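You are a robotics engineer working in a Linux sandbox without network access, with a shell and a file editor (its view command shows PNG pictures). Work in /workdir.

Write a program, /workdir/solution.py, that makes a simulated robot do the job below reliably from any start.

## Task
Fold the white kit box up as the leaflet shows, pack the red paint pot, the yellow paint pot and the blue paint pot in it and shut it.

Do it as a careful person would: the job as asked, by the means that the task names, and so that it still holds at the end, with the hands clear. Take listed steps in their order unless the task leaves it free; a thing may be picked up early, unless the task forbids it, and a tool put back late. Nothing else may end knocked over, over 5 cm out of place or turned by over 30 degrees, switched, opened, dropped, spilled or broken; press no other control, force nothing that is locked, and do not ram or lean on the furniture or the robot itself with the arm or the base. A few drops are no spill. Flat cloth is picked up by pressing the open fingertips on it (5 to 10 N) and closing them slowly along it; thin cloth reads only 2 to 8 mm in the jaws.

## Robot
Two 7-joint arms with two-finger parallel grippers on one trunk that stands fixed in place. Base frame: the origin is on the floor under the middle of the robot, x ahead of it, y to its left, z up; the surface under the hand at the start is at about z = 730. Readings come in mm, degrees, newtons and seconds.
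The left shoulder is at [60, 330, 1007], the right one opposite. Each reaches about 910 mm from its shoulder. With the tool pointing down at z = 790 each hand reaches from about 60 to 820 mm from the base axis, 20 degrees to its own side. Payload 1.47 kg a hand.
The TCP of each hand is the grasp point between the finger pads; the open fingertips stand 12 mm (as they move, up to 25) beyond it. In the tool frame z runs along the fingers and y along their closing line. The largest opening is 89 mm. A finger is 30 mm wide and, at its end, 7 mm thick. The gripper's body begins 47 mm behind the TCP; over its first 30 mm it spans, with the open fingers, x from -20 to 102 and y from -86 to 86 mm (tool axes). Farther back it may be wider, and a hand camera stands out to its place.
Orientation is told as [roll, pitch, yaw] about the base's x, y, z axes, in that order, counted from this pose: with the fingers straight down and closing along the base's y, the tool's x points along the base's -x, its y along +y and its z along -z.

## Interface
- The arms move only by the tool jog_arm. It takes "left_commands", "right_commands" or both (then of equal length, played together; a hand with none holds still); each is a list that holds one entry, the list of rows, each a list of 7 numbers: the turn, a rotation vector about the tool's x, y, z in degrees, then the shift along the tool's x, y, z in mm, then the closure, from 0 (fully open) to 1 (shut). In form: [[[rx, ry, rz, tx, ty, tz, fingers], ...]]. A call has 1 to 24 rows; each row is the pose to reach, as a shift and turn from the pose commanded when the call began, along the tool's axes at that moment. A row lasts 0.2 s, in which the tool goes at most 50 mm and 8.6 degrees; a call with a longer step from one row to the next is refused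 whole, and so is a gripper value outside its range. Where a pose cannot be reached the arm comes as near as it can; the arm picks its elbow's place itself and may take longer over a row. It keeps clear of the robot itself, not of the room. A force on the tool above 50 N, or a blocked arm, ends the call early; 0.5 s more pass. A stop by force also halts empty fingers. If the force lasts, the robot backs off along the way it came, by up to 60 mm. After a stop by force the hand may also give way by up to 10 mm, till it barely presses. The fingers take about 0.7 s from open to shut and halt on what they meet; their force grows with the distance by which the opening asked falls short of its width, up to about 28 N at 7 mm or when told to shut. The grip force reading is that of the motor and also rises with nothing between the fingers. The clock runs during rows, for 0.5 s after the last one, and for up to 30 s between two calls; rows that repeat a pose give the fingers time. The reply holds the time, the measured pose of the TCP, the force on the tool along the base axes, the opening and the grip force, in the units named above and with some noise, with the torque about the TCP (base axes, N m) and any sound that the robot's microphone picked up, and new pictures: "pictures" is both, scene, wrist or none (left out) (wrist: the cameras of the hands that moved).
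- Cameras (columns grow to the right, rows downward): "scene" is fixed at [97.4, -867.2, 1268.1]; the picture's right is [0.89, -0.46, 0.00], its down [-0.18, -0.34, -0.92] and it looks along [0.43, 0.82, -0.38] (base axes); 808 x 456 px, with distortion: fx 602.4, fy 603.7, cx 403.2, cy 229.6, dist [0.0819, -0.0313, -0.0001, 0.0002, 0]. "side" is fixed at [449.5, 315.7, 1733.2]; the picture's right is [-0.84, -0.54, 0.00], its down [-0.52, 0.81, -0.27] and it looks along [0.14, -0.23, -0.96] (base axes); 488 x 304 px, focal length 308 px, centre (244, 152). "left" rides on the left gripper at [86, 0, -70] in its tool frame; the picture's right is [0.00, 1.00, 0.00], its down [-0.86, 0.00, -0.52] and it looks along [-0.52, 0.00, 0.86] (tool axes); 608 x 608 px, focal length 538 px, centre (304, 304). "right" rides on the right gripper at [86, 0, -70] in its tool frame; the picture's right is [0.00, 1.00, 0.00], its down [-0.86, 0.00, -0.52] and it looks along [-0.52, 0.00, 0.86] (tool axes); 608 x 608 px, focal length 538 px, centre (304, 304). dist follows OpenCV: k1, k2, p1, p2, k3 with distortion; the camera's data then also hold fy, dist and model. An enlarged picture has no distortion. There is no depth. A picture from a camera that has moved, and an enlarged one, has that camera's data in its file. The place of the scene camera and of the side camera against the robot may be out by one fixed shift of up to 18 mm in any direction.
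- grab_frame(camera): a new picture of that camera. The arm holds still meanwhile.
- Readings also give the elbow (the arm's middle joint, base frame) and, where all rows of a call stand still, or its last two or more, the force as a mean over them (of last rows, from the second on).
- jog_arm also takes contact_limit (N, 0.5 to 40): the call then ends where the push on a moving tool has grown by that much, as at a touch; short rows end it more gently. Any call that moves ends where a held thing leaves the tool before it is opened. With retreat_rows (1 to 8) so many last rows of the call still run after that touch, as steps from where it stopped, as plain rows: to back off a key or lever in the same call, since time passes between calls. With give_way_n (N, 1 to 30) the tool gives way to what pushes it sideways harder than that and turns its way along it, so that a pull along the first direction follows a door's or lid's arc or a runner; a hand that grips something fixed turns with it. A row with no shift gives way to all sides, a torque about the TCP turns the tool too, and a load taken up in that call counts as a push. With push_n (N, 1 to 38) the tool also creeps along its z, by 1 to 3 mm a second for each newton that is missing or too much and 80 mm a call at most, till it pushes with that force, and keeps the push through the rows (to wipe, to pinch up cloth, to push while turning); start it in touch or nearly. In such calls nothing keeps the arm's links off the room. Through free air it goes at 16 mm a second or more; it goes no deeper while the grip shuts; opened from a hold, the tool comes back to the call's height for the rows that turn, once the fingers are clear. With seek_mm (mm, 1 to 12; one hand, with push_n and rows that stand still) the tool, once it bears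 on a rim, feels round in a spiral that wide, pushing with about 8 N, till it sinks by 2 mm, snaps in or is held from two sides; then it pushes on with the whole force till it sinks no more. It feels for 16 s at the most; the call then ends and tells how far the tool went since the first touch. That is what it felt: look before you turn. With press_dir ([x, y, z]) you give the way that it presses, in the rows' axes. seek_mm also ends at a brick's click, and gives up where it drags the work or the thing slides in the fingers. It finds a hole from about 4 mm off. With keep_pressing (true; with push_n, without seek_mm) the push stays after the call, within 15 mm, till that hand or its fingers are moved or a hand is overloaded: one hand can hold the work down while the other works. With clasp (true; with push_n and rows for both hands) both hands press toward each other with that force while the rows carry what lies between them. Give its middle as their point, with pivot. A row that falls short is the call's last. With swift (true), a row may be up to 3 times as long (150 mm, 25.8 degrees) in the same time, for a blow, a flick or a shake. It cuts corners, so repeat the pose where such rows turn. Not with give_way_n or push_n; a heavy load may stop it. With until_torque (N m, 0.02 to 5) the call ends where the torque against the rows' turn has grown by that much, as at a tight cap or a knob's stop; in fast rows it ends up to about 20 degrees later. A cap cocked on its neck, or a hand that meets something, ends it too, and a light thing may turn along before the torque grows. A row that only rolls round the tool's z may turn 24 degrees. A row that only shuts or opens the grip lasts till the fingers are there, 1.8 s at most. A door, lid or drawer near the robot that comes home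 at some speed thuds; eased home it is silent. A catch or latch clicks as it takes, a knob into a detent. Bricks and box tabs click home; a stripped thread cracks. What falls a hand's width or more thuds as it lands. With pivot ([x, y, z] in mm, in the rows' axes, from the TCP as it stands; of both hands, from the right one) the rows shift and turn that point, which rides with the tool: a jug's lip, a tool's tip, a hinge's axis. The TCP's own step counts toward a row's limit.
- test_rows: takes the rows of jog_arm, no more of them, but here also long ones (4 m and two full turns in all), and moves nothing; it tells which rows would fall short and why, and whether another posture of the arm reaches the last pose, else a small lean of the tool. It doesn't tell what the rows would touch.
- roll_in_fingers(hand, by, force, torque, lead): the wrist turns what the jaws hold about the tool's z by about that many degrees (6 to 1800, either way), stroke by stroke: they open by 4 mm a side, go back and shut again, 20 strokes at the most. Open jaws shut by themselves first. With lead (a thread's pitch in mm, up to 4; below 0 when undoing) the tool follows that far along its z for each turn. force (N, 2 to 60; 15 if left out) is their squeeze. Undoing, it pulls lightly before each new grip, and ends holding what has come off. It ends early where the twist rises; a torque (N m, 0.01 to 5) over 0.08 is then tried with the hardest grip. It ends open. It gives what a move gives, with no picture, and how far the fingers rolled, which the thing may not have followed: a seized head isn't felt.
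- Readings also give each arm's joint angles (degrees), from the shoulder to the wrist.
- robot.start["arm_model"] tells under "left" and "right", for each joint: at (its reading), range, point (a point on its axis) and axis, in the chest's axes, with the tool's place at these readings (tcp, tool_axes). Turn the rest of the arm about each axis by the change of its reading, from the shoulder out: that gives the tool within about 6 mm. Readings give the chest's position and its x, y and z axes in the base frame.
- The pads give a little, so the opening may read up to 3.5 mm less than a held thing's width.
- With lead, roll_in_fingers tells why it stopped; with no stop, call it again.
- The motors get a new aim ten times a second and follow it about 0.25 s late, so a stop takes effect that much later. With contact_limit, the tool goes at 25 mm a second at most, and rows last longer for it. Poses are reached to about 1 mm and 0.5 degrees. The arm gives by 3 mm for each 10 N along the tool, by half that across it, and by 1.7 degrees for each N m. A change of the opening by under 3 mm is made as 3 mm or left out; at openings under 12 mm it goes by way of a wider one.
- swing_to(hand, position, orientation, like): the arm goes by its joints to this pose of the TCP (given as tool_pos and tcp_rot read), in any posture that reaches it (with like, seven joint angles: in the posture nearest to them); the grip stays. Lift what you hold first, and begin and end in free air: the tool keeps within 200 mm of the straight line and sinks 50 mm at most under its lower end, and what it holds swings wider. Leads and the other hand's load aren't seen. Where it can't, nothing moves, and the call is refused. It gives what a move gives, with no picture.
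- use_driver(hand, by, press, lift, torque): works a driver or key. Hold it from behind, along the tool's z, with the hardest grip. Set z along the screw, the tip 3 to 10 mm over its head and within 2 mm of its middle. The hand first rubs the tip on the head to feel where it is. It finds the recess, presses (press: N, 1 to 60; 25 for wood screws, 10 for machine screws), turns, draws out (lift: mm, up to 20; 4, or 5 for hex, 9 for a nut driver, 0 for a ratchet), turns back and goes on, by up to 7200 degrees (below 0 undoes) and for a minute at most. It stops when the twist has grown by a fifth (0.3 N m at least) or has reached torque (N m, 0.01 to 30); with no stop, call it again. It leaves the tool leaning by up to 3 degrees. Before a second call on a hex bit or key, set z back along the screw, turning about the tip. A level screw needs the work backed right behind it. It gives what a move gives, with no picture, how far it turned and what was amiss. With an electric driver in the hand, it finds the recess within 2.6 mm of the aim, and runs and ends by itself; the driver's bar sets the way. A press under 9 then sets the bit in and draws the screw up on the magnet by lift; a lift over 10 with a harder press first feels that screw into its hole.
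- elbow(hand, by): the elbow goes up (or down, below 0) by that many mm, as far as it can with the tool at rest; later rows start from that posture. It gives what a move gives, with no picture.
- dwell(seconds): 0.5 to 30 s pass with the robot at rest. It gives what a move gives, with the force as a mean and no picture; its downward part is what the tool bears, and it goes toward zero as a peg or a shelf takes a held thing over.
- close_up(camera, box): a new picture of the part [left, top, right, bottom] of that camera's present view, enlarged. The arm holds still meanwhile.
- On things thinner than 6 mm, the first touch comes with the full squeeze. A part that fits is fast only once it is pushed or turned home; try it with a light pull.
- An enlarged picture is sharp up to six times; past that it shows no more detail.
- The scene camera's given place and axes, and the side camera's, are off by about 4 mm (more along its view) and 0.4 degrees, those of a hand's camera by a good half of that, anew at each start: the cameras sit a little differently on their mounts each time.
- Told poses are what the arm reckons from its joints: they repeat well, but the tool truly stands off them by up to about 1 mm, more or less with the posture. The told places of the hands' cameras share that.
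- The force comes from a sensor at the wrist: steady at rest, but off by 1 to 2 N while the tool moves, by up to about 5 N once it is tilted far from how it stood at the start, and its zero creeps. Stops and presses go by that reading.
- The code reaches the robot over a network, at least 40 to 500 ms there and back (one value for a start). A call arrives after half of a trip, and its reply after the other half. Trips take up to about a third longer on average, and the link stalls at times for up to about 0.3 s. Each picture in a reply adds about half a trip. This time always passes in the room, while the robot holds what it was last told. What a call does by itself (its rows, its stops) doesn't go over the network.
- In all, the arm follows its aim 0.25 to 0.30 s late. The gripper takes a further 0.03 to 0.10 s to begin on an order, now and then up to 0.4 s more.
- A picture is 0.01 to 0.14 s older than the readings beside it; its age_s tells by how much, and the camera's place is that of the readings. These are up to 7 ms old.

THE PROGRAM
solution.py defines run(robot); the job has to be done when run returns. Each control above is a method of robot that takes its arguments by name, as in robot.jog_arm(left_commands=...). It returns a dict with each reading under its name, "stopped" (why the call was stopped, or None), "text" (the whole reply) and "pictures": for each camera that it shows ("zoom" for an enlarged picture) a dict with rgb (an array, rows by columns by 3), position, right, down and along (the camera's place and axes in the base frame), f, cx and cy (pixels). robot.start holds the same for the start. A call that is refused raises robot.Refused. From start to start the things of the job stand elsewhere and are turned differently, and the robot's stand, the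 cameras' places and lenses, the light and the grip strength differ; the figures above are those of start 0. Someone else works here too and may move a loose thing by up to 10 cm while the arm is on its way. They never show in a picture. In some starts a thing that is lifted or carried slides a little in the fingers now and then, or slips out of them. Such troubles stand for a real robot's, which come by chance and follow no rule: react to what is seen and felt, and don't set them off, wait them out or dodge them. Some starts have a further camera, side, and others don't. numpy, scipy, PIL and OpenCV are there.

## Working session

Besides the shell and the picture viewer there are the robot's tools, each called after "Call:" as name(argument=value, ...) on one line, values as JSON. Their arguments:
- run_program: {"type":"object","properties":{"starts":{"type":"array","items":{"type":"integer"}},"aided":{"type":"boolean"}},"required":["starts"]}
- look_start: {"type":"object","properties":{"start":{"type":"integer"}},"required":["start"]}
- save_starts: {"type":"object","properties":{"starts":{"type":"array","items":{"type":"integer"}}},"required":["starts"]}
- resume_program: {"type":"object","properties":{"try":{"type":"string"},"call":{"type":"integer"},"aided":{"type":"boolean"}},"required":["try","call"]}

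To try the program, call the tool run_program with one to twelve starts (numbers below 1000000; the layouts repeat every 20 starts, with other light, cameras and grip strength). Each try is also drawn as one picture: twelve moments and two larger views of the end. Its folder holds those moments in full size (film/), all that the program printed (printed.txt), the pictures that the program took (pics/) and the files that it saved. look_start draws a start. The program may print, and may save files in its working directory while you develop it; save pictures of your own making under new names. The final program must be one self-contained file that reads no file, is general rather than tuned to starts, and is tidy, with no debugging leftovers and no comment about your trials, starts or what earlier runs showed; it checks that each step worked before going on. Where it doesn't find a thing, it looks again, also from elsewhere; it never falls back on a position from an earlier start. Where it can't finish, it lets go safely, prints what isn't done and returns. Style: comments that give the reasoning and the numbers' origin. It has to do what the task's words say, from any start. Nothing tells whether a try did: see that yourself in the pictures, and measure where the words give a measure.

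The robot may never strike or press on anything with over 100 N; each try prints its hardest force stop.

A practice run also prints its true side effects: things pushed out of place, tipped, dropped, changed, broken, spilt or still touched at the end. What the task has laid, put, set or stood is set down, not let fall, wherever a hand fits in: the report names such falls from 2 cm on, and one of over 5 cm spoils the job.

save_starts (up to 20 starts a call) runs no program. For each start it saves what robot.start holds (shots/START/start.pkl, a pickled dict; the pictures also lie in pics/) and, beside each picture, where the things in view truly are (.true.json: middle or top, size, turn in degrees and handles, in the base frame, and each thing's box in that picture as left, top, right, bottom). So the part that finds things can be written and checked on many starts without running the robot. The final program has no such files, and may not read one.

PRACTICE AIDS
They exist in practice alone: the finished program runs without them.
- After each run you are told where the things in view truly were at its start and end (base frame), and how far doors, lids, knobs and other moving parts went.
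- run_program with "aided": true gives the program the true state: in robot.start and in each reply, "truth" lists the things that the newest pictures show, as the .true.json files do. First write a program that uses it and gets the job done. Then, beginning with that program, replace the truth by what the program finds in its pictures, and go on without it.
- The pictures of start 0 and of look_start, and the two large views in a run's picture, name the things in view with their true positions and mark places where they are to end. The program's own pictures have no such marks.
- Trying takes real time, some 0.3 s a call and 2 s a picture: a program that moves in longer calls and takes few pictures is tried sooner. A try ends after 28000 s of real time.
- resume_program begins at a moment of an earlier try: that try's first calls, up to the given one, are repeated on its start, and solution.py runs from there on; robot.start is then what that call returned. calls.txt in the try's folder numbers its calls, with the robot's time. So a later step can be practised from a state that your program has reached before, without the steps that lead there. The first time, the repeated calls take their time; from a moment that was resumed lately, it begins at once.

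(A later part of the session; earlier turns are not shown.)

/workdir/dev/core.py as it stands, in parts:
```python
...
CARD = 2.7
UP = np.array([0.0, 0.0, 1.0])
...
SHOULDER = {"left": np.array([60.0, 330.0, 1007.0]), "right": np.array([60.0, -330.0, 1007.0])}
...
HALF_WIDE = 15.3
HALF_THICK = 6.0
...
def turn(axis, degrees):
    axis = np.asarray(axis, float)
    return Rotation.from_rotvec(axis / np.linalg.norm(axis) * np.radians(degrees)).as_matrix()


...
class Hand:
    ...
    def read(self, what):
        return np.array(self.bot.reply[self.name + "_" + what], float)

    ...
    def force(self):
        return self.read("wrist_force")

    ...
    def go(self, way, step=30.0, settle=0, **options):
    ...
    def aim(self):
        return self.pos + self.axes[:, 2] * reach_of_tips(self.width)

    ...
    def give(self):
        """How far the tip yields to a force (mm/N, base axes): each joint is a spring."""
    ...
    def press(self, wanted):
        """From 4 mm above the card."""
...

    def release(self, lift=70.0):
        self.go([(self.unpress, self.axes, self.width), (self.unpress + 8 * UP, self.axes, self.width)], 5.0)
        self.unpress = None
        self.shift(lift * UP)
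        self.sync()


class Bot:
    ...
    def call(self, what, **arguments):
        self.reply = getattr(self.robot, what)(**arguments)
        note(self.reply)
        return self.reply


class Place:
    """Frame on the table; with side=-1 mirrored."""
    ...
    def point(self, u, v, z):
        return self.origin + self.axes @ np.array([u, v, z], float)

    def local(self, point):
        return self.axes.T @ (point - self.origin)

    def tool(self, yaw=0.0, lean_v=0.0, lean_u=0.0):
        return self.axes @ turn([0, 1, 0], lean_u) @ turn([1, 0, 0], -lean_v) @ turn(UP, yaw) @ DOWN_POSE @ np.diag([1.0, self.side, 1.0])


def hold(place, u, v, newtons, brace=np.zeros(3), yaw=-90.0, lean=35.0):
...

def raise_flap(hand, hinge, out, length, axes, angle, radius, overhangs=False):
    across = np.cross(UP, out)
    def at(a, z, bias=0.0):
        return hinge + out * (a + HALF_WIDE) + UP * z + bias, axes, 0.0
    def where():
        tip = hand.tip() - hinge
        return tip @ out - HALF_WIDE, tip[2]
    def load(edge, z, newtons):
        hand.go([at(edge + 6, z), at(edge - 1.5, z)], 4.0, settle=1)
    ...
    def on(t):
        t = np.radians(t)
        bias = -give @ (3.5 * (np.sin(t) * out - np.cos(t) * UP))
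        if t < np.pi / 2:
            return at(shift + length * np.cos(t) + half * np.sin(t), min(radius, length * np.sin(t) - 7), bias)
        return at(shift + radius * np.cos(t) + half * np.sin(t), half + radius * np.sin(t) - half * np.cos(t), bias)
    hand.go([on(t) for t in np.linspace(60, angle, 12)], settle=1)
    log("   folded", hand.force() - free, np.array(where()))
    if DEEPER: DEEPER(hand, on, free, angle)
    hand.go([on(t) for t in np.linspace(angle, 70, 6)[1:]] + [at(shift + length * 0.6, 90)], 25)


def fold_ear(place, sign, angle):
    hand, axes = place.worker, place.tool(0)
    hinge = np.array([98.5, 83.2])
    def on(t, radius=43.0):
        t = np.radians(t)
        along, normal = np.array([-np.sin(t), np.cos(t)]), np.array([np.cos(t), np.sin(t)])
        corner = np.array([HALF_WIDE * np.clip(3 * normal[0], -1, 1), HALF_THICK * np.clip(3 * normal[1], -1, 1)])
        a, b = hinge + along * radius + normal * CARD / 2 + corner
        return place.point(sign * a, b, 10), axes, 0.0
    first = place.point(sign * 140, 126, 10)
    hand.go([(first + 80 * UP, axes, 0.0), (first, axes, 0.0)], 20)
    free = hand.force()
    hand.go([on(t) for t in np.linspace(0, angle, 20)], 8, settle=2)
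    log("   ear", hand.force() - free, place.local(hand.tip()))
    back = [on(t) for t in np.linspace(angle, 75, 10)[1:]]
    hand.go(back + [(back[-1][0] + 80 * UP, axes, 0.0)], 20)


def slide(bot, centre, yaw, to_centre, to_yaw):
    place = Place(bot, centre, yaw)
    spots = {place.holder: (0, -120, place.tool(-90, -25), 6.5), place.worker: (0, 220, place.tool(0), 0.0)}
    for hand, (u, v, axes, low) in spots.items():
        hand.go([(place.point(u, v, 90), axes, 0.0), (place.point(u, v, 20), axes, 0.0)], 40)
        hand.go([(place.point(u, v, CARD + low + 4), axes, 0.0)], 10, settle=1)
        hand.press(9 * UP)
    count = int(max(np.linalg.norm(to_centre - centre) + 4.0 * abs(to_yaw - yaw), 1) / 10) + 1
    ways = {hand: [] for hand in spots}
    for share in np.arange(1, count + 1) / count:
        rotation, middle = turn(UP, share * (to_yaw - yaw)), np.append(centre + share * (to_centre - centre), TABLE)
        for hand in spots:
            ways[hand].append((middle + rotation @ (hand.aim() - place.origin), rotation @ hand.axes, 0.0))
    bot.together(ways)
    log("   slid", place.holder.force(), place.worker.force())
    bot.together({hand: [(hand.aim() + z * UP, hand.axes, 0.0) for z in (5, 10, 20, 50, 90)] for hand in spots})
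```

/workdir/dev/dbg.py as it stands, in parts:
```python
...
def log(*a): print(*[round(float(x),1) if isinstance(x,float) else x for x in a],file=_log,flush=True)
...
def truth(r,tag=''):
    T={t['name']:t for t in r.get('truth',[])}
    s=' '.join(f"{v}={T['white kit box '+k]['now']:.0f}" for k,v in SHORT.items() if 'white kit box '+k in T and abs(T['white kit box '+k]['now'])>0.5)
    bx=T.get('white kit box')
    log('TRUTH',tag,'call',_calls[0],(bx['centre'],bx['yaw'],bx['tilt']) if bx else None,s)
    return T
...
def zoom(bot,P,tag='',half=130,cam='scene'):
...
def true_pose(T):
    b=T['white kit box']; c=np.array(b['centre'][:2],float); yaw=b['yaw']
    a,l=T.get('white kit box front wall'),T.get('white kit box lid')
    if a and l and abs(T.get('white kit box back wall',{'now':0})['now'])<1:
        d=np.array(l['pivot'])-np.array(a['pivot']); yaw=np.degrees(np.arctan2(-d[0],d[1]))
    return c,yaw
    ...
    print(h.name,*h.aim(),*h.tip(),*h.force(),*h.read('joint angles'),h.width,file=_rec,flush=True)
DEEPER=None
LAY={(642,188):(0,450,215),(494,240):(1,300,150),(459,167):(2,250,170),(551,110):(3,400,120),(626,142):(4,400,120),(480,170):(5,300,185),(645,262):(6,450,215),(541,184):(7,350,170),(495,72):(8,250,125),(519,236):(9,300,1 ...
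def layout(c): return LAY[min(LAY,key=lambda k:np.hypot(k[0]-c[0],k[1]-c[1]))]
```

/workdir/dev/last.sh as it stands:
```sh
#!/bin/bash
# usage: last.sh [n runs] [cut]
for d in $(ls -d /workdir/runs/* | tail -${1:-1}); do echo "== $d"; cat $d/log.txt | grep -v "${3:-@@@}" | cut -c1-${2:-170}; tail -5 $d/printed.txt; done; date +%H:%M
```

Call:
run_program(starts=[13,2,6], aided=true)

```text
start 13: the program ran to its end; ended at 94 s after 49 calls; force stops 0; side effects: none; picture: runs/018_start13/film.png
truly, at the start (base frame, mm): white kit box middle [438.0, 122.0, 731.0], turned -11.0 degrees; red paint pot middle [655.0, -100.0, 744.0], turned -19.0 degrees; white kit box inside top [438.0, 124.0, 733.0], turned -11.0 degrees; yellow paint pot middle [509.0, -224.0, 744.0], turned 86.0 degrees; blue paint pot middle [657.0, -233.0, 744.0], turned 76.0 degrees; white kit box back wall middle [459.0, 233.0, 731.0], turned to -0.0 degrees (shut 90.0, open 0.0); white kit box left side middle [317.0, 145.0, 731.0], turned to -0.0 degrees (shut 90.0, open 0.0); white kit box right side middle [559.0, 99.0, 731.0], turned to 0.0 degrees (shut 90.0, open 0.0); white kit box front wall middle [416.0, 11.0, 731.0], turned to -0.0 degrees (shut 90.0, open 0.0); white kit box left back ear middle [338.0, 256.0, 731.0], turned to 0.0 degrees (shut 90.0, open 0.0); white kit box right back ear middle [580.0, 209.0, 731.0], turned to 0.0 degrees (shut 90.0, open 0.0); white kit box wall top middle [410.0, -19.0, 731.0], turned to -0.0 degrees (shut 90.0, open 0.0); white kit box left front ear middle [296.0, 35.0, 731.0], turned to -0.0 degrees (shut 90.0, open 0.0); white kit box right front ear middle [537.0, -12.0, 731.0], turned to -0.0 degrees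 (shut 90.0, open 0.0); white kit box lid middle [480.0, 339.0, 731.0], turned to 0.0 degrees (shut 90.0, open 0.0); white kit box inner wall middle [405.0, -47.0, 731.0], turned to -0.0 degrees (shut 90.0, open 0.0)
truly, at the end (base frame, mm): white kit box middle [424.0, 103.0, 732.0], turned -5.0 degrees; red paint pot middle [655.0, -100.0, 744.0], turned -19.0 degrees; white kit box inside top [424.0, 104.0, 733.0], turned -5.0 degrees; yellow paint pot middle [509.0, -224.0, 744.0], turned 86.0 degrees; blue paint pot middle [657.0, -233.0, 744.0], turned 76.0 degrees; white kit box right side middle [523.0, 94.0, 758.0], turned to 83.7 degrees (shut 90.0, open 0.0); white kit box right front ear middle [516.0, -18.0, 758.0], turned to -6.3 degrees (shut 90.0, open 0.0); white kit box front wall middle [414.0, -10.0, 732.0], turned to 0.1 degrees (shut 90.0, open 0.0); white kit box wall top middle [411.0, -40.0, 732.0], turned to 0.5 degrees (shut 90.0, open 0.0); white kit box back wall middle [434.0, 216.0, 731.0], turned to -0.0 degrees (shut 90.0, open 0.0); white kit box left side middle [326.0, 111.0, 758.0], turned to 85.7 degrees (shut 90.0, open 0.0); white kit box right back ear middle [536.0, 206.0, 758.0], turned to -6.2 degrees (shut 90.0, open 0.0); white kit box lid middle [444.0, 323.0, 731.0], turned to 0.0 degrees (shut 90.0, open 0.0); white kit box left back ear middle [330.0, 223.0, 757.0], turned to -12.3 degrees (shut 90.0, open 0.0); white kit box inner wall middle [409.0, -69.0, 732.0], turned to -0.0 degrees (shut 90.0, open 0.0); white kit box left front ear middle [310.0, 1.0, 757.0], turned to -12.4 degrees (shut 90.0, open 0.0)
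truly, parts that move: white kit box back wall turns from 90 (shut) to 0 (open) degrees: -0 at the start, -0 to 0.1 on the way, -0 at the end; white kit box left side turns from 90 (shut) to 0 (open) degrees: -0 at the start, -0 to 146.3 on the way, 85.7 at the end; white kit box right side turns from 90 (shut) to 0 (open) degrees: 0 at the start, 0 to 143.3 on the way, 83.7 at the end; white kit box front wall turns from 90 (shut) to 0 (open) degrees: -0 at the start, -0.1 to 0.1 on the way, 0.1 at the end; white kit box left back ear turns from 90 (shut) to 0 (open) degrees: 0 at the start, -27.9 to 0 on the way, -12.3 at the end; white kit box right back ear turns from 90 (shut) to 0 (open) degrees: 0 at the start, -19.4 to 0 on the way, -6.2 at the end; white kit box wall top turns from 90 (shut) to 0 (open) degrees: -0 at the start, -0 to 0.5 on the way, 0.5 at the end; white kit box left front ear turns from 90 (shut) to 0 (open) degrees: -0 at the start, -27.9 to -0 on the way, -12.4 at the end

start 2: the program ran to its end; ended at 91 s after 51 calls; force stops 0; side effects: none; picture: runs/018_start2/film.png
truly, at the start (base frame, mm): white kit box middle [459.0, 167.0, 731.0], turned -9.0 degrees; red paint pot middle [435.0, -197.0, 744.0], turned -122.0 degrees; white kit box inside top [459.0, 169.0, 733.0], turned -9.0 degrees; yellow paint pot middle [438.0, -99.0, 744.0], turned 18.0 degrees; blue paint pot middle [522.0, -193.0, 744.0], turned 121.0 degrees; white kit box back wall middle [476.0, 279.0, 731.0], turned to -0.0 degrees (shut 90.0, open 0.0); white kit box left back ear middle [354.0, 297.0, 731.0], turned to 0.0 degrees (shut 90.0, open 0.0); white kit box left side middle [337.0, 186.0, 731.0], turned to 0.0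 degrees (shut 90.0, open 0.0); white kit box lid middle [492.0, 386.0, 731.0], turned to 0.0 degrees (shut 90.0, open 0.0); white kit box right back ear middle [598.0, 260.0, 731.0], turned to 0.0 degrees (shut 90.0, open 0.0); white kit box right side middle [581.0, 149.0, 731.0], turned to 0.0 degrees (shut 90.0, open 0.0); white kit box left lid wing middle [381.0, 406.0, 731.0], turned to 0.0 degrees (shut 90.0, open 0.0); white kit box front wall middle [442.0, 55.0, 731.0], turned to -0.0 degrees (shut 90.0, open 0.0); white kit box left front ear middle [321.0, 74.0, 731.0], turned to -0.0 degrees (shut 90.0, open 0.0); white kit box wall top middle [438.0, 26.0, 731.0], turned to -0.0 degrees (shut 90.0, open 0.0); white kit box right lid wing middle [604.0, 372.0, 731.0], turned to 0.0 degrees (shut 90.0, open 0.0)
truly, at the end (base frame, mm): white kit box middle [390.0, 169.0, 731.0], turned -6.0 degrees; red paint pot middle [435.0, -197.0, 744.0], turned -122.0 degrees; white kit box inside top [390.0, 170.0, 733.0], turned -6.0 degrees; yellow paint pot middle [438.0, -99.0, 744.0], turned 18.0 degrees; blue paint pot middle [522.0, -193.0, 744.0], turned 121.0 degrees; white kit box right side middle [491.0, 158.0, 758.0], turned to 78.5 degrees (shut 90.0, open 0.0); white kit box right front ear middle [484.0, 46.0, 756.0], turned to -9.7 degrees (shut 90.0, open 0.0); white kit box front wall middle [378.0, 56.0, 732.0], turned to 0.1 degrees (shut 90.0, open 0.0); white kit box wall top middle [375.0, 26.0, 732.0], turned to 1.2 degrees (shut 90.0, open 0.0); white kit box back wall middle [401.0, 281.0, 731.0], turned to 0.0 degrees (shut 90.0, open 0.0); white kit box left side middle [289.0, 179.0, 758.0], turned to 79.9 degrees (shut 90.0,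 open 0.0); white kit box lid middle [413.0, 389.0, 731.0], turned to -0.0 degrees (shut 90.0, open 0.0); white kit box inner wall middle [372.0, -3.0, 732.0], turned to -0.0 degrees (shut 90.0, open 0.0); white kit box right back ear middle [507.0, 269.0, 756.0], turned to -9.7 degrees (shut 90.0, open 0.0); white kit box left back ear middle [292.0, 291.0, 756.0], turned to -18.0 degrees (shut 90.0, open 0.0); white kit box left front ear middle [269.0, 70.0, 756.0], turned to -18.1 degrees (shut 90.0, open 0.0)
truly, parts that move: white kit box back wall turns from 90 (shut) to 0 (open) degrees: -0 at the start, -0.1 to 0.1 on the way, 0 at the end; white kit box left back ear turns from 90 (shut) to 0 (open) degrees: 0 at the start, -39.4 to 0.1 on the way, -18 at the end; white kit box left side turns from 90 (shut) to 0 (open) degrees: 0 at the start, 0 to 150.2 on the way, 79.9 at the end; white kit box lid turns from 90 (shut) to 0 (open) degrees: 0 at the start, 0 to 0.1 on the way, -0 at the end; white kit box right back ear turns from 90 (shut) to 0 (open) degrees: 0 at the start, -26.8 to 0 on the way, -9.7 at the end; white kit box right side turns from 90 (shut) to 0 (open) degrees: 0 at the start, 0 to 146.5 on the way, 78.5 at the end; white kit box left lid wing turns from 90 (shut) to 0 (open) degrees: 0 at the start, 0 to 0.2 on the way, 0.1 at the end; white kit box front wall turns from 90 (shut) to 0 (open) degrees: -0 at the start, -0.1 to 0.1 on the way, 0.1 at the end

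start 6: the program ran to its end; ended at 93 s after 57 calls; force stops 0; side effects: none; picture: runs/018_start6/film.png
truly, at the start (base frame, mm): white kit box middle [645.0, 262.0, 731.0], turned -5.0 degrees; red paint pot middle [518.0, -146.0, 744.0], turned -106.0 degrees; white kit box inside top [645.0, 264.0, 733.0], turned -5.0 degrees; yellow paint pot middle [766.0, 5.0, 744.0], turned 95.0 degrees; blue paint pot middle [657.0, -31.0, 744.0], turned 48.0 degrees; white kit box left side middle [522.0, 273.0, 731.0], turned to 0.0 degrees (shut 90.0, open 0.0); white kit box left front ear middle [513.0, 161.0, 731.0], turned to -0.0 degrees (shut 90.0, open 0.0); white kit box inner wall middle [630.0, 90.0, 731.0], turned to -0.0 degrees (shut 90.0, open 0.0); white kit box left back ear middle [533.0, 385.0, 731.0], turned to 0.0 degrees (shut 90.0, open 0.0); white kit box wall top middle [632.0, 120.0, 731.0], turned to -0.0 degrees (shut 90.0, open 0.0); white kit box front wall middle [635.0, 149.0, 731.0], turned to -0.0 degrees (shut 90.0, open 0.0); white kit box left lid wing middle [553.0, 496.0, 731.0], turned to 0.0 degrees (shut 90.0, open 0.0)
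truly, at the end (base frame, mm): white kit box middle [581.0, 221.0, 731.0], turned -4.0 degrees; red paint pot middle [518.0, -146.0, 744.0], turned -106.0 degrees; white kit box inside top [581.0, 223.0, 733.0], turned -4.0 degrees; yellow paint pot middle [766.0, 5.0, 744.0], turned 95.0 degrees; blue paint pot middle [657.0, -31.0, 744.0], turned 48.0 degrees; white kit box right side middle [680.0, 215.0, 758.0], turned to 84.2 degrees (shut 90.0, open 0.0); white kit box right front ear middle [688.0, 106.0, 756.0], turned to -31.7 degrees (shut 90.0, open 0.0); white kit box front wall middle [574.0, 108.0, 732.0], turned to 0.0 degrees (shut 90.0, open 0.0); white kit box wall top middle [572.0, 78.0, 732.0], turned to 0.2 degrees (shut 90.0, open 0.0); white kit box back wall middle [588.0, 334.0, 731.0], turned to -0.0 degrees (shut 90.0, open 0.0); white kit box left side middle [483.0, 228.0, 758.0], turned to 86.5 degrees (shut 90.0, open 0.0); white kit box lid middle [595.0, 442.0, 731.0], turned to -0.0 degrees (shut 90.0, open 0.0); white kit box inner wall middle [570.0, 49.0, 732.0], turned to -0.0 degrees (shut 90.0, open 0.0); white kit box right back ear middle [702.0, 322.0, 756.0], turned to -31.7 degrees (shut 90.0, open 0.0); white kit box left back ear middle [473.0, 335.0, 757.0], turned to -36.4 degrees (shut 90.0, open 0.0); white kit box left front ear middle [459.0, 122.0, 757.0], turned to -36.4 degrees (shut 90.0, open 0.0)
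truly, parts that move: white kit box left side turns from 90 (shut) to 0 (open) degrees: 0 at the start, -0.1 to 160.7 on the way, 86.5 at the end; white kit box left front ear turns from 90 (shut) to 0 (open) degrees: -0 at the start, -76.6 to 0.1 on the way, -36.4 at the end; white kit box inner wall turns from 90 (shut) to 0 (open) degrees: -0 at the start, -0 to -0 on the way, -0 at the end; white kit box left back ear turns from 90 (shut) to 0 (open) degrees: 0 at the start, -76.5 to 0.1 on the way, -36.4 at the end; white kit box wall top turns from 90 (shut) to 0 (open) degrees: -0 at the start, -0 to 0.2 on the way, 0.2 at the end; white kit box front wall turns from 90 (shut) to 0 (open) degrees: -0 at the start, -0.2 to -0 on the way, 0 at the end; white kit box left lid wing turns from 90 (shut) to 0 (open) degrees: 0 at the start, 0 to 0.1 on the way, 0.1 at the end; white kit box right front ear turns from 90 (shut) to 0 (open) degrees: -0 at the start, -58.7 to -0 on the way, -31.7 at the end
```

```bash
/workdir/dev/last.sh 3 170
```

```text
== /workdir/runs/018_start13
TRUTH  call 0 ([438.0, 122.0, 731.0], -11.0, 0) 
   press [-1.6 -1.3  4.8]
   press [0.9 1.  8.5]
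   press [-2.2  0.5  6.3]
   press [-1.8  0.1  9.7]
   slid [-1.8  2.7  9.9] [ 4.1  1.6 11. ]
TRUTH slid call 11 ([424.0, 103.0, 732.0], -5.0, 0) 
   press [-1.7 -1.5  5.6]
   press [-5.6 -0.8 36.4]
   floor -0.9 [-0.3  0.6  2. ]
   load [ 2.9 -0.4  0.6] [-0.8 -0.7]
   load [14.1 -1.1  0.5] [-1.  -0.4]
   prised [14.2  1.1  3.1] [44.3 27.4]
   load [3.1 0.8 0. ] [-2.4  1.5]
   load [ 7.9 -0.7  1.3] [-2.4  1.4]
   arc [5.1 1.2 0. ] [31.  33.3] -1.7
   folded [ 7.  -0.8  7.2] [-33.3  28.7]
TRUTH folded call 30 ([424.0, 103.0, 731.0], -4.0, 0) RS=84 RBE=-6 RFE=-6
   press [-0.6 -0.8  4.2]
   press [ 2.  -0.4 25.2]
   floor -7.5 [ 0.1  0.1 -0.1]
   load [-2.9  0.8  0.6] [-0.8 -6.5]
   load [-7.   0.3 -0.2] [-1.  -6.5]
   arc [-8.   3.4  3.5] [33.  34.6] -1.0
   folded [-8.1  1.3 12. ] [-35.2  25.9]
TRUTH folded call 46 ([424.0, 103.0, 732.0], -5.0, 0) LS=86 RS=84 LBE=-12 LFE=-12 RBE=-6 RFE=-6
== /workdir/runs/018_start2
TRUTH  call 0 ([459.0, 167.0, 731.0], -9.0, 0) 
   press [-2.3 -1.3  4.9]
   press [-0.9 -0.9  9. ]
   press [-3.4  0.4  8.1]
   press [-2.2  0.4  9.7]
   slid [ 3.5 -0.7 10.4] [ 4.  -0.5  8.5]
TRUTH slid call 11 ([389.0, 169.0, 732.0], -6.0, 0) WT=1
   press [-1.4 -1.4  5.3]
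   press [-6.  -0.8 35. ]
   floor 0.1 [-1.5  1.   4.8]
   load [ 3.5 -0.5  0.2] [-0.5  0.4]
   load [13.6 -1.3  0. ] [-0.6  0.5]
   prised [13.5  0.4  3.1] [44.1 29.3]
   load [ 2.8 -0.9  0. ] [-1.9  1.9]
   load [ 8.4 -0.5  0.8] [-2.2  2.4]
   arc [ 4.7 -0.7  0. ] [30.3 34.6] -1.4
   folded [5.4 0.  9.5] [-32.9  28.6]
  deeper 155 [ 5.   0.6 13.5]
TRUTH deep call 28 ([389.0, 169.0, 731.0], -6.0, 0) RS=146 RBE=-27 RFE=-27 WT=1
TRUTH folded call 32 ([389.0, 168.0, 731.0], -5.0, 0) RS=79 RBE=-10 RFE=-10 WT=1
   press [-1.8 -1.4  6.1]
   press [ 1.5 -0.5 25.1]
   floor -7.3 [0.  0.  0.1]
   load [-4.2 -0.5  1. ] [-0.5 -6.6]
   load [-7.1  0.9  1.2] [-0.6 -6.5]
   arc [-8.5  2.9  4.1] [32.8 34.8] -0.6
   folded [-7.7  1.2 11.2] [-34.5  27. ]
  deeper 155 [-10.1   0.4  14.1]
TRUTH deep call 46 ([390.0, 169.0, 731.0], -6.0, 0) LS=150 RS=78 LBE=-39 LFE=-39 RBE=-10 RFE=-10 WT=1
TRUTH folded call 50 ([390.0, 169.0, 731.0], -6.0, 0) LS=80 RS=78 LBE=-18 LFE=-18 RBE=-10 RFE=-10 WT=1
== /workdir/runs/018_start6
TRUTH  call 0 ([645.0, 262.0, 731.0], -5.0, 0) 
   press [-0.6 -0.3  2.9]
   press [-0.9 -1.4  9.3]
   press [-1.9  0.2  3.9]
   press [-1.2  0.9  9.3]
   slid [2.8 2.6 8.4] [ 3.9  1.2 10.1]
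TRUTH slid call 11 ([582.0, 222.0, 732.0], -3.0, 0) 
   press [-0.4  0.9  3.1]
   press [-7.  -1.1 35. ]
   floor -0.0 [ 1.2 -0.5  2.6]
   load [ 4.5 -1.3 -0.2] [-0.5  0.8]
   load [13.   0.   0.3] [-0.6  0.4]
   load [13.9 -0.6  0. ] [-0.8  0.4]
   prised [13.4  1.   3. ] [43.6 29.2]
   load [ 3.  -1.1  0.1] [-2.7  2.9]
   load [6.2 0.1 1. ] [-2.8  3.2]
   load [6.6 0.1 1.3] [-2.7  3.1]
   arc [5.2 0.6 0.3] [30.5 33.3] -2.0
   folded [ 6.9 -0.3  6.7] [-33.5  29.9]
  deeper 155 [ 6.6  0.2 10.6]
  deeper 162 [ 5.7  0.5 14.6]
  deeper 169 [ 1.5  1.8 15.4]
TRUTH deep call 32 ([582.0, 222.0, 731.0], -3.0, 0) RS=156 RBE=-59 RFE=-59
TRUTH folded call 36 ([581.0, 221.0, 731.0], -3.0, 0) RS=84 RBE=-32 RFE=-32
   press [0.  0.3 1.8]
   press [ 1.1 -1.5 26.5]
   floor -7.8 [-0.1 -0.2  0.1]
   load [-4.8  1.5  2. ] [-0.9 -6.3]
   load [-7.9  0.7  3.1] [-0.9 -6.3]
   arc [-11.    1.8   5.9] [33.9 34. ] -0.9
   folded [-8.   0.   9.6] [-35.2  27.6]
  deeper 155 [-10.    1.2  13.4]
  deeper 162 [-5.3  0.7  9.7]
  deeper 169 [-8.   2.2 15.5]
TRUTH deep call 52 ([582.0, 222.0, 731.0], -4.0, 0) LS=161 RS=84 LBE=-76 LFE=-77 RBE=-32 RFE=-32
TRUTH folded call 56 ([581.0, 221.0, 731.0], -4.0, 0) LS=86 RS=84 LBE=-36 LFE=-36 RBE=-32 RFE=-32
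14:51
```

```bash
cd /workdir
python3 - <<'EOF'
s=open('dev/core.py').read()
s=s.replace("    if DEEPER: DEEPER(hand, on, free, angle)\n","    hand.bot.call('dwell', seconds=seconds)\n")
s=s.replace("angle, radius, overhangs=False):","angle, radius, seconds, overhangs=False):")
s=s.replace('''    def release(''','''    def lean_to_reach(self, points, axes):
        for lean in np.arange(0.0, 41.0, 2.0):
            leant = turn(np.cross(UP, SHOULDER[self.name] - points[0]), lean) @ axes
            arms = np.array(points) - 271.5 * leant[:, 2] - SHOULDER[self.name]
            along = arms @ leant[:, 2]
            if np.hypot(np.sqrt((arms ** 2).sum(1) - along ** 2) - 76.0, along).max() < 625.0:
                break
        log("   lean", lean)
        return leant

    def release(''')
i=s.index('def fold_ear('); j=s.index('def slide(')
s=s[:i]+'''def fold_ear(place, sign, angle, seconds):
    hand = place.worker
    axes = hand.lean_to_reach([place.point(sign * 135, 125, 30), place.point(sign * 75, 40, 30)], place.tool(0))
    corners = np.array([(x * a, y * b, -h) for a, b, heights in ((HALF_WIDE, HALF_THICK, (0, 20)), (8, 12.5, (8.5, 20)))
                        for h in heights for x in (1, -1) for y in (1, -1)]) @ axes.T
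    def on(t, clear=0.0):
        t = np.radians(t)
        along, normal = place.axes @ [-sign * np.sin(t), np.cos(t), 0], place.axes @ [sign * np.cos(t), np.sin(t), 0]
        return place.point(sign * 99.5, 83.2, 30) + 38 * along + normal * (CARD / 2 + clear - (corners @ normal).min()), axes, 0.0
    first = on(-5, 14)[0]
    hand.go([(first + 60 * UP, axes, 0.0), (first, axes, 0.0)], 30)
    free = hand.force()
    hand.go([on(t, -1.0) for t in np.linspace(0, angle, 18)], 25)
    hand.bot.call("dwell", seconds=seconds)
    log("   ear", hand.force() - free, place.local(hand.tip()))
    if PEEK: PEEK(place.point(sign*90,80,30))
    back = [on(t) for t in np.linspace(angle, 80, 6)[1:]]
    hand.go(back + [(back[-1][0] + 60 * UP, axes, 0.0)], 25)


def raise_front(place):
    hand, axes = place.worker, place.tool(90)
    hinge, out, length = place.point(0, 86.5, 0), place.axes[:, 1], 111.5
    def at(a, z, bias=0.0):
        return hinge + out * (a + HALF_WIDE) + UP * z + bias, axes, 0.0
    def where():
        tip = hand.tip() - hinge
        return tip @ out - HALF_WIDE, tip[2]
    hand.go([at(length + 7, 90)], 40)
    hand.go([at(length + 7, 5)], 20, settle=1)
    free = hand.force()
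    hand.go([at(length + 7, -2.5)], 4)
    floor = where()[1]
    hand.go([at(length + 6, floor - 0.3), at(length - 1.5, floor - 0.3)], 4.0, settle=1)
    for _ in range(7):
        felt = hand.force() - free
        log("   load", felt, np.array(where()) - [length, 0])
        missing = 8.0 - felt @ out
        if missing < 1.5:
            break
        hand.shift(-3.0 * out if felt @ out < 2.0 else -hand.give() @ (1.1 * missing * out), 3.0, settle=1)
    shift = where()[0] - length
    bias = hand.aim() - hand.tip()
    for a, b in ((0, 15), (15, 30), (30, 50), (50, 70)):
        hand.go([at(shift + (length - min(t / 10, 3)) * np.cos(np.radians(t)), floor + (length - min(t / 10, 3)) * np.sin(np.radians(t)), bias * np.cos(np.radians(t)) - UP * 3 * np.sin(np.radians(t)))
                 for t in np.linspace(a, b, 7)[1:]], settle=1)
        log("   front", b, hand.force() - free, np.array(where()))
        if PEEK: PEEK(place.point(0,130,40))
    hand.go([at(length, 100), at(length + 15, 130)], 15)
    if PEEK: PEEK(place.point(0,130,40))


'''+s[j:]
s=s.replace("def slide(bot, centre, yaw, to_centre, to_yaw):","def slide(bot, centre, yaw, to_centre, to_yaw, newtons, step, lean):")
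s=s.replace("place.worker: (0, 220, place.tool(0), 0.0)","place.worker: (0, 220, place.tool(90, lean), HALF_WIDE * np.sin(np.radians(lean)))")
s=s.replace("hand.press(9 * UP)","hand.press(newtons * UP)").replace("1) / 10) + 1","1) / step) + 1")
s=s.replace("for z in (5, 10, 20, 50, 90)]","for z in (6, 12, 20, 50, 90)]")
open('dev/core.py','w').write(s)
EOF
sed -i 's/^DEEPER=None/PEEK=None/' dev/dbg.py
cat > dev/e.py <<'EOF'
def run(robot):
    global PEEK
    bot=Bot(robot)
    c,yaw=true_pose(truth(robot.start))
    n,edge,yc=layout(c)
    try:
        slide(bot,c,yaw,np.array([edge+115.0,yc]),0.0,*{13:(20,10,25),2:(9,4,25),6:(20,4,0)}[n])
        c,yaw=true_pose(zoom(bot,np.array([edge+115.0,yc,760]),'slid'))
        P=Place(bot,c,yaw)
        for sign in (1,-1):
            P.worker.go([(P.point(sign*165,30,90),P.tool(0),0.0)],40)
            hinge,out=P.point(sign*96.5,30,0),sign*P.axes[:,0]
            hold(P,-sign*35,-35,35 if sign>0 else 25,-(7 if sign>0 else 3)*out)
            raise_flap(P.worker,hinge,out,53,P.tool(0),143,42,{13:6,2:12,6:20}[n],sign<0)
            P.holder.release()
        c,yaw=true_pose(zoom(bot,P.point(0,0,30),'folded'))
        for side in (1,-1):
            P=Place(bot,c,yaw,side)
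            P.worker.go([(P.point(0,170,110),P.tool(0),0.0)],40)
            hold(P,0,-45,15)
            PEEK=(lambda p: zoom(bot,p,'peek')) if side>0 else None
            for sign in (1,-1):
                fold_ear(P,sign,172,0.5 if side>0 else 3)
            if side>0: P.holder.release()
            c,yaw=true_pose(zoom(bot,P.point(0,0,30),'ears'))
        P=Place(bot,c,yaw,-1)
        PEEK=lambda p: zoom(bot,p,'peek')
        raise_front(P)
    except Trouble as e:
        log('TROUBLE',e)
EOF
cat dev/dbg.py dev/core.py dev/e.py > solution.py
```

```text
(no output)
```

Call:
run_program(starts=[13,2,6], aided=true)

```text
start 13: the program ran to its end; ended at 63 s after 32 calls; force stops 1, the hardest at 74 N; side effects: none; picture: runs/019_start13/film.png
truly, at the start (base frame, mm): white kit box middle [438.0, 122.0, 731.0], turned -11.0 degrees; red paint pot middle [655.0, -100.0, 744.0], turned -19.0 degrees; white kit box inside top [438.0, 124.0, 733.0], turned -11.0 degrees; yellow paint pot middle [509.0, -224.0, 744.0], turned 86.0 degrees; blue paint pot middle [657.0, -233.0, 744.0], turned 76.0 degrees; white kit box back wall middle [459.0, 233.0, 731.0], turned to -0.0 degrees (shut 90.0, open 0.0); white kit box left side middle [317.0, 145.0, 731.0], turned to -0.0 degrees (shut 90.0, open 0.0); white kit box right side middle [559.0, 99.0, 731.0], turned to 0.0 degrees (shut 90.0, open 0.0); white kit box front wall middle [416.0, 11.0, 731.0], turned to -0.0 degrees (shut 90.0, open 0.0); white kit box left back ear middle [338.0, 256.0, 731.0], turned to 0.0 degrees (shut 90.0, open 0.0); white kit box right back ear middle [580.0, 209.0, 731.0], turned to 0.0 degrees (shut 90.0, open 0.0); white kit box wall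 top middle [410.0, -19.0, 731.0], turned to -0.0 degrees (shut 90.0, open 0.0); white kit box left front ear middle [296.0, 35.0, 731.0], turned to -0.0 degrees (shut 90.0, open 0.0); white kit box right front ear middle [537.0, -12.0, 731.0], turned to -0.0 degrees (shut 90.0, open 0.0); white kit box lid middle [480.0, 339.0, 731.0], turned to 0.0 degrees (shut 90.0, open 0.0); white kit box inner wall middle [405.0, -47.0, 731.0], turned to -0.0 degrees (shut 90.0, open 0.0)
truly, at the end (base frame, mm): white kit box middle [421.0, 101.0, 731.0], turned -4.0 degrees; red paint pot middle [655.0, -100.0, 744.0], turned -19.0 degrees; white kit box inside top [421.0, 103.0, 733.0], turned -4.0 degrees; yellow paint pot middle [509.0, -224.0, 744.0], turned 86.0 degrees; blue paint pot middle [657.0, -233.0, 744.0], turned 76.0 degrees; white kit box left side middle [298.0, 109.0, 732.0], turned to 0.1 degrees (shut 90.0, open 0.0); white kit box left front ear middle [291.0, -3.0, 732.0], turned to 0.0 degrees (shut 90.0, open 0.0); white kit box back wall middle [428.0, 214.0, 732.0], turned to 0.0 degrees (shut 90.0, open 0.0); white kit box front wall middle [414.0, -12.0, 732.0], turned to 0.0 degrees (shut 90.0, open 0.0); white kit box left back ear middle [305.0, 221.0, 732.0], turned to 0.0 degrees (shut 90.0, open 0.0); white kit box wall top middle [412.0, -41.0, 732.0], turned to 0.7 degrees (shut 90.0, open 0.0); white kit box right side middle [521.0, 95.0, 758.0], turned to 81.7 degrees (shut 90.0, open 0.0); white kit box inner wall middle [410.0, -71.0, 732.0], turned to -0.0 degrees (shut 90.0, open 0.0); white kit box right back ear middle [528.0, 208.0, 758.0], turned to -0.6 degrees (shut 90.0, open 0.0); white kit box right front ear middle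 [514.0, -17.0, 758.0], turned to -0.6 degrees (shut 90.0, open 0.0); white kit box lid middle [434.0, 322.0, 731.0], turned to -0.0 degrees (shut 90.0, open 0.0)
truly, parts that move: white kit box back wall turns from 90 (shut) to 0 (open) degrees: -0 at the start, -0.1 to -0 on the way, 0 at the end; white kit box left side turns from 90 (shut) to 0 (open) degrees: -0 at the start, -0 to 0.1 on the way, 0.1 at the end; white kit box right side turns from 90 (shut) to 0 (open) degrees: 0 at the start, 0 to 139.4 on the way, 81.7 at the end; white kit box front wall turns from 90 (shut) to 0 (open) degrees: -0 at the start, -0.1 to -0 on the way, 0 at the end; white kit box left back ear turns from 90 (shut) to 0 (open) degrees: 0 at the start, 0 to 0 on the way, 0 at the end; white kit box right back ear turns from 90 (shut) to 0 (open) degrees: 0 at the start, -9.9 to 0 on the way, -0.6 at the end; white kit box wall top turns from 90 (shut) to 0 (open) degrees: -0 at the start, -0 to 0.8 on the way, 0.7 at the end; white kit box left front ear turns from 90 (shut) to 0 (open) degrees: -0 at the start, -0 to -0 on the way, 0 at the end

start 2: the program ran to its end; ended at 78 s after 33 calls; force stops 1, the hardest at 65 N; side effects: none; picture: runs/019_start2/film.png
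truly, at the start (base frame, mm): white kit box middle [459.0, 167.0, 731.0], turned -9.0 degrees; red paint pot middle [435.0, -197.0, 744.0], turned -122.0 degrees; white kit box inside top [459.0, 169.0, 733.0], turned -9.0 degrees; yellow paint pot middle [438.0, -99.0, 744.0], turned 18.0 degrees; blue paint pot middle [522.0, -193.0, 744.0], turned 121.0 degrees; white kit box back wall middle [476.0, 279.0, 731.0], turned to -0.0 degrees (shut 90.0, open 0.0); white kit box left back ear middle [354.0, 297.0, 731.0], turned to 0.0 degrees (shut 90.0, open 0.0); white kit box left side middle [337.0, 186.0, 731.0], turned to 0.0 degrees (shut 90.0, open 0.0); white kit box lid middle [492.0, 386.0, 731.0], turned to 0.0 degrees (shut 90.0, open 0.0); white kit box right back ear middle [598.0, 260.0, 731.0], turned to 0.0 degrees (shut 90.0, open 0.0); white kit box right side middle [581.0, 149.0, 731.0], turned to 0.0 degrees (shut 90.0, open 0.0); white kit box left lid wing middle [381.0, 406.0, 731.0], turned to 0.0 degrees (shut 90.0, open 0.0); white kit box front wall middle [442.0, 55.0, 731.0], turned to -0.0 degrees (shut 90.0, open 0.0); white kit box left front ear middle [321.0, 74.0, 731.0], turned to -0.0 degrees (shut 90.0, open 0.0); white kit box wall top middle [438.0, 26.0, 731.0], turned to -0.0 degrees (shut 90.0, open 0.0); white kit box right lid wing middle [604.0, 372.0, 731.0], turned to 0.0 degrees (shut 90.0, open 0.0)
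truly, at the end (base frame, mm): white kit box middle [384.0, 168.0, 732.0], turned -6.0 degrees; red paint pot middle [435.0, -197.0, 744.0], turned -122.0 degrees; white kit box inside top [384.0, 170.0, 733.0], turned -6.0 degrees; yellow paint pot middle [438.0, -99.0, 744.0], turned 18.0 degrees; blue paint pot middle [522.0, -193.0, 744.0], turned 121.0 degrees; white kit box left side middle [261.0, 181.0, 732.0], turned to 0.1 degrees (shut 90.0, open 0.0); white kit box left front ear middle [250.0, 69.0, 732.0], turned to 0.0 degrees (shut 90.0, open 0.0); white kit box back wall middle [395.0, 281.0, 731.0], turned to -0.0 degrees (shut 90.0, open 0.0); white kit box front wall middle [372.0, 56.0, 732.0], turned to 0.0 degrees (shut 90.0, open 0.0); white kit box left back ear middle [273.0, 293.0, 732.0], turned to 0.0 degrees (shut 90.0, open 0.0); white kit box wall top middle [369.0, 26.0, 732.0], turned to 0.8 degrees (shut 90.0, open 0.0); white kit box right side middle [483.0, 158.0, 758.0], turned to 83.2 degrees (shut 90.0, open 0.0); white kit box inner wall middle [366.0, -3.0, 732.0], turned to -0.0 degrees (shut 90.0, open 0.0); white kit box right back ear middle [495.0, 270.0, 758.0], turned to -0.8 degrees (shut 90.0, open 0.0); white kit box right front ear middle [472.0, 46.0, 758.0], turned to -0.8 degrees (shut 90.0, open 0.0); white kit box lid middle [406.0, 388.0, 731.0], turned to 0.0 degrees (shut 90.0, open 0.0)
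truly, parts that move: white kit box back wall turns from 90 (shut) to 0 (open) degrees: -0 at the start, -0 to -0 on the way, -0 at the end; white kit box left back ear turns from 90 (shut) to 0 (open) degrees: 0 at the start, 0 to 0 on the way, 0 at the end; white kit box left side turns from 90 (shut) to 0 (open) degrees: 0 at the start, 0 to 0.1 on the way, 0.1 at the end; white kit box lid turns from 90 (shut) to 0 (open) degrees: 0 at the start, 0 to 0 on the way, 0 at the end; white kit box right back ear turns from 90 (shut) to 0 (open) degrees: 0 at the start, -10.8 to 0 on the way, -0.8 at the end; white kit box right side turns from 90 (shut) to 0 (open) degrees: 0 at the start, 0 to 139.9 on the way, 83.2 at the end; white kit box left lid wing turns from 90 (shut) to 0 (open) degrees: 0 at the start, 0 to 0.2 on the way, 0.2 at the end; white kit box front wall turns from 90 (shut) to 0 (open) degrees: -0 at the start, -0.1 to -0 on the way, 0 at the end

start 6: the program ran to its end; ended at 19 s after 9 calls; force stops 1, the hardest at 50 N; side effects: kit box front is still touched; kit box lid is still touched; picture: runs/019_start6/film.png
truly, at the start (base frame, mm): white kit box middle [645.0, 262.0, 731.0], turned -5.0 degrees; red paint pot middle [518.0, -146.0, 744.0], turned -106.0 degrees; white kit box inside top [645.0, 264.0, 733.0], turned -5.0 degrees; yellow paint pot middle [766.0, 5.0, 744.0], turned 95.0 degrees; blue paint pot middle [657.0, -31.0, 744.0], turned 48.0 degrees; white kit box left side middle [522.0, 273.0, 731.0], turned to 0.0 degrees (shut 90.0, open 0.0); white kit box left front ear middle [513.0, 161.0, 731.0], turned to -0.0 degrees (shut 90.0, open 0.0); white kit box inner wall middle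 [630.0, 90.0, 731.0], turned to -0.0 degrees (shut 90.0, open 0.0); white kit box left back ear middle [533.0, 385.0, 731.0], turned to 0.0 degrees (shut 90.0, open 0.0); white kit box wall top middle [632.0, 120.0, 731.0], turned to -0.0 degrees (shut 90.0, open 0.0); white kit box front wall middle [635.0, 149.0, 731.0], turned to -0.0 degrees (shut 90.0, open 0.0); white kit box left lid wing middle [553.0, 496.0, 731.0], turned to 0.0 degrees (shut 90.0, open 0.0)
truly, at the end (base frame, mm): white kit box middle [620.0, 247.0, 732.0], turned -4.0 degrees; red paint pot middle [518.0, -146.0, 744.0], turned -106.0 degrees; white kit box inside top [620.0, 249.0, 733.0], turned -4.0 degrees; yellow paint pot middle [766.0, 5.0, 744.0], turned 95.0 degrees; blue paint pot middle [657.0, -31.0, 744.0], turned 48.0 degrees; white kit box lid middle [636.0, 468.0, 731.0], turned to 0.0 degrees (shut 90.0, open 0.0); white kit box wall top middle [610.0, 104.0, 732.0], turned to 0.7 degrees (shut 90.0, open 0.0); white kit box front wall middle [612.0, 134.0, 732.0], turned to -0.0 degrees (shut 90.0, open 0.0); white kit box inner wall middle [608.0, 75.0, 732.0], turned to -0.0 degrees (shut 90.0, open 0.0); white kit box left lid wing middle [524.0, 479.0, 732.0], turned to 0.2 degrees (shut 90.0, open 0.0); white kit box back wall middle [628.0, 360.0, 732.0], turned to -0.0 degrees (shut 90.0, open 0.0); white kit box lid flap middle [643.0, 571.0, 732.0], turned to 0.4 degrees (shut 90.0, open 0.0); white kit box right lid wing middle [748.0, 463.0, 732.0], turned to 0.2 degrees (shut 90.0, open 0.0); white kit box left front ear middle [489.0, 143.0, 732.0], turned to 0.0 degrees (shut 90.0, open 0.0); white kit box right front ear middle [735.0, 126.0, 732.0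], turned to 0.0 degrees (shut 90.0, open 0.0); white kit box left back ear middle [505.0, 368.0, 732.0], turned to 0.1 degrees (shut 90.0, open 0.0)
truly, parts that move: white kit box left side turns from 90 (shut) to 0 (open) degrees: 0 at the start, 0 to 0 on the way, 0 at the end; white kit box left front ear turns from 90 (shut) to 0 (open) degrees: -0 at the start, -0 to -0 on the way, 0 at the end; white kit box inner wall turns from 90 (shut) to 0 (open) degrees: -0 at the start, -0 to -0 on the way, -0 at the end; white kit box left back ear turns from 90 (shut) to 0 (open) degrees: 0 at the start, 0 to 0.1 on the way, 0.1 at the end; white kit box wall top turns from 90 (shut) to 0 (open) degrees: -0 at the start, -0 to 0.7 on the way, 0.7 at the end; white kit box front wall turns from 90 (shut) to 0 (open) degrees: -0 at the start, -0.1 to -0 on the way, -0 at the end; white kit box left lid wing turns from 90 (shut) to 0 (open) degrees: 0 at the start, 0 to 0.2 on the way, 0.2 at the end; white kit box right front ear turns from 90 (shut) to 0 (open) degrees: -0 at the start, -0 to -0 on the way, 0 at the end
```

```bash
/workdir/dev/last.sh 3 170 'press\|floor'
```

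```text
== /workdir/runs/019_start13
TRUTH  call 0 ([438.0, 122.0, 731.0], -11.0, 0) 
   slid [-1.5  7.6 19.4] [ 7.3  1.9 18.3]
TRUTH slid call 11 ([421.0, 101.0, 732.0], -4.0, 0) WT=1
   load [ 3.2 -0.2  0.6] [-0.3  0.5]
   load [14.4 -0.7  0.5] [-0.4  0.8]
   prised [13.9  0.8  3.5] [44.3 29. ]
   load [ 3.3 -0.6  0. ] [-1.8  2.9]
   load [ 6.3 -1.   1. ] [-2.   2.9]
   load [ 8.  -0.6  1.3] [-1.9  2.7]
   arc [ 5.6 -0.4  1. ] [31.6 35.1] -1.1
   folded [ 5.8 -0.6  5.1] [-30.8  30.7]
  NOTE stops so far: 1, the hardest at 74 N
  NOTE stopped in row 7 (right hand): the force on the tool passed its limit at 74 N (the readings are from after the stop) (hand on the other arm); the commanded pose is
TROUBLE stopped in row 7 (right hand): the force on the tool passed its limit at 74 N (the readings are from after the stop) (hand on the other arm); the commanded pose i
== /workdir/runs/019_start2
TRUTH  call 0 ([459.0, 167.0, 731.0], -9.0, 0) 
   slid [ 3.  -0.6  8.6] [ 3.9  0.9 10.4]
TRUTH slid call 12 ([384.0, 168.0, 732.0], -6.0, 0) WT=1
   load [ 3.5 -0.8  0.2] [-0.6 -0.3]
   load [13.3 -1.8  0.9] [-0.6 -0.1]
   load [14.4 -1.5  1.7] [-0.7 -0.1]
   prised [14.4  0.4  3.6] [43.6 28.6]
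   load [2.9 0.7 0.4] [-2.5  1.5]
   load [ 7.7 -1.   1.6] [-2.8  2. ]
   arc [ 5.3 -0.8  0.4] [30.1 34.4] -2.0
   folded [ 6.2 -0.6  5.3] [-32.7  30.8]
  NOTE stops so far: 1, the hardest at 65 N
  NOTE stopped in row 7 (right hand): the force on the tool passed its limit at 65 N (the readings are from after the stop) (hand on the other arm); the commanded pose is
TROUBLE stopped in row 7 (right hand): the force on the tool passed its limit at 65 N (the readings are from after the stop) (hand on the other arm); the commanded pose i
== /workdir/runs/019_start6
TRUTH  call 0 ([645.0, 262.0, 731.0], -5.0, 0) 
  NOTE stops so far: 1, the hardest at 50 N
  NOTE stopped in row 15 (left hand): the force on the tool passed its limit at 50 N (the readings are from after the stop); the commanded pose is now the measured one
TROUBLE stopped in row 15 (left hand): the force on the tool passed its limit at 50 N (the readings are from after the stop); the commanded pose is now the measured one
14:57
```

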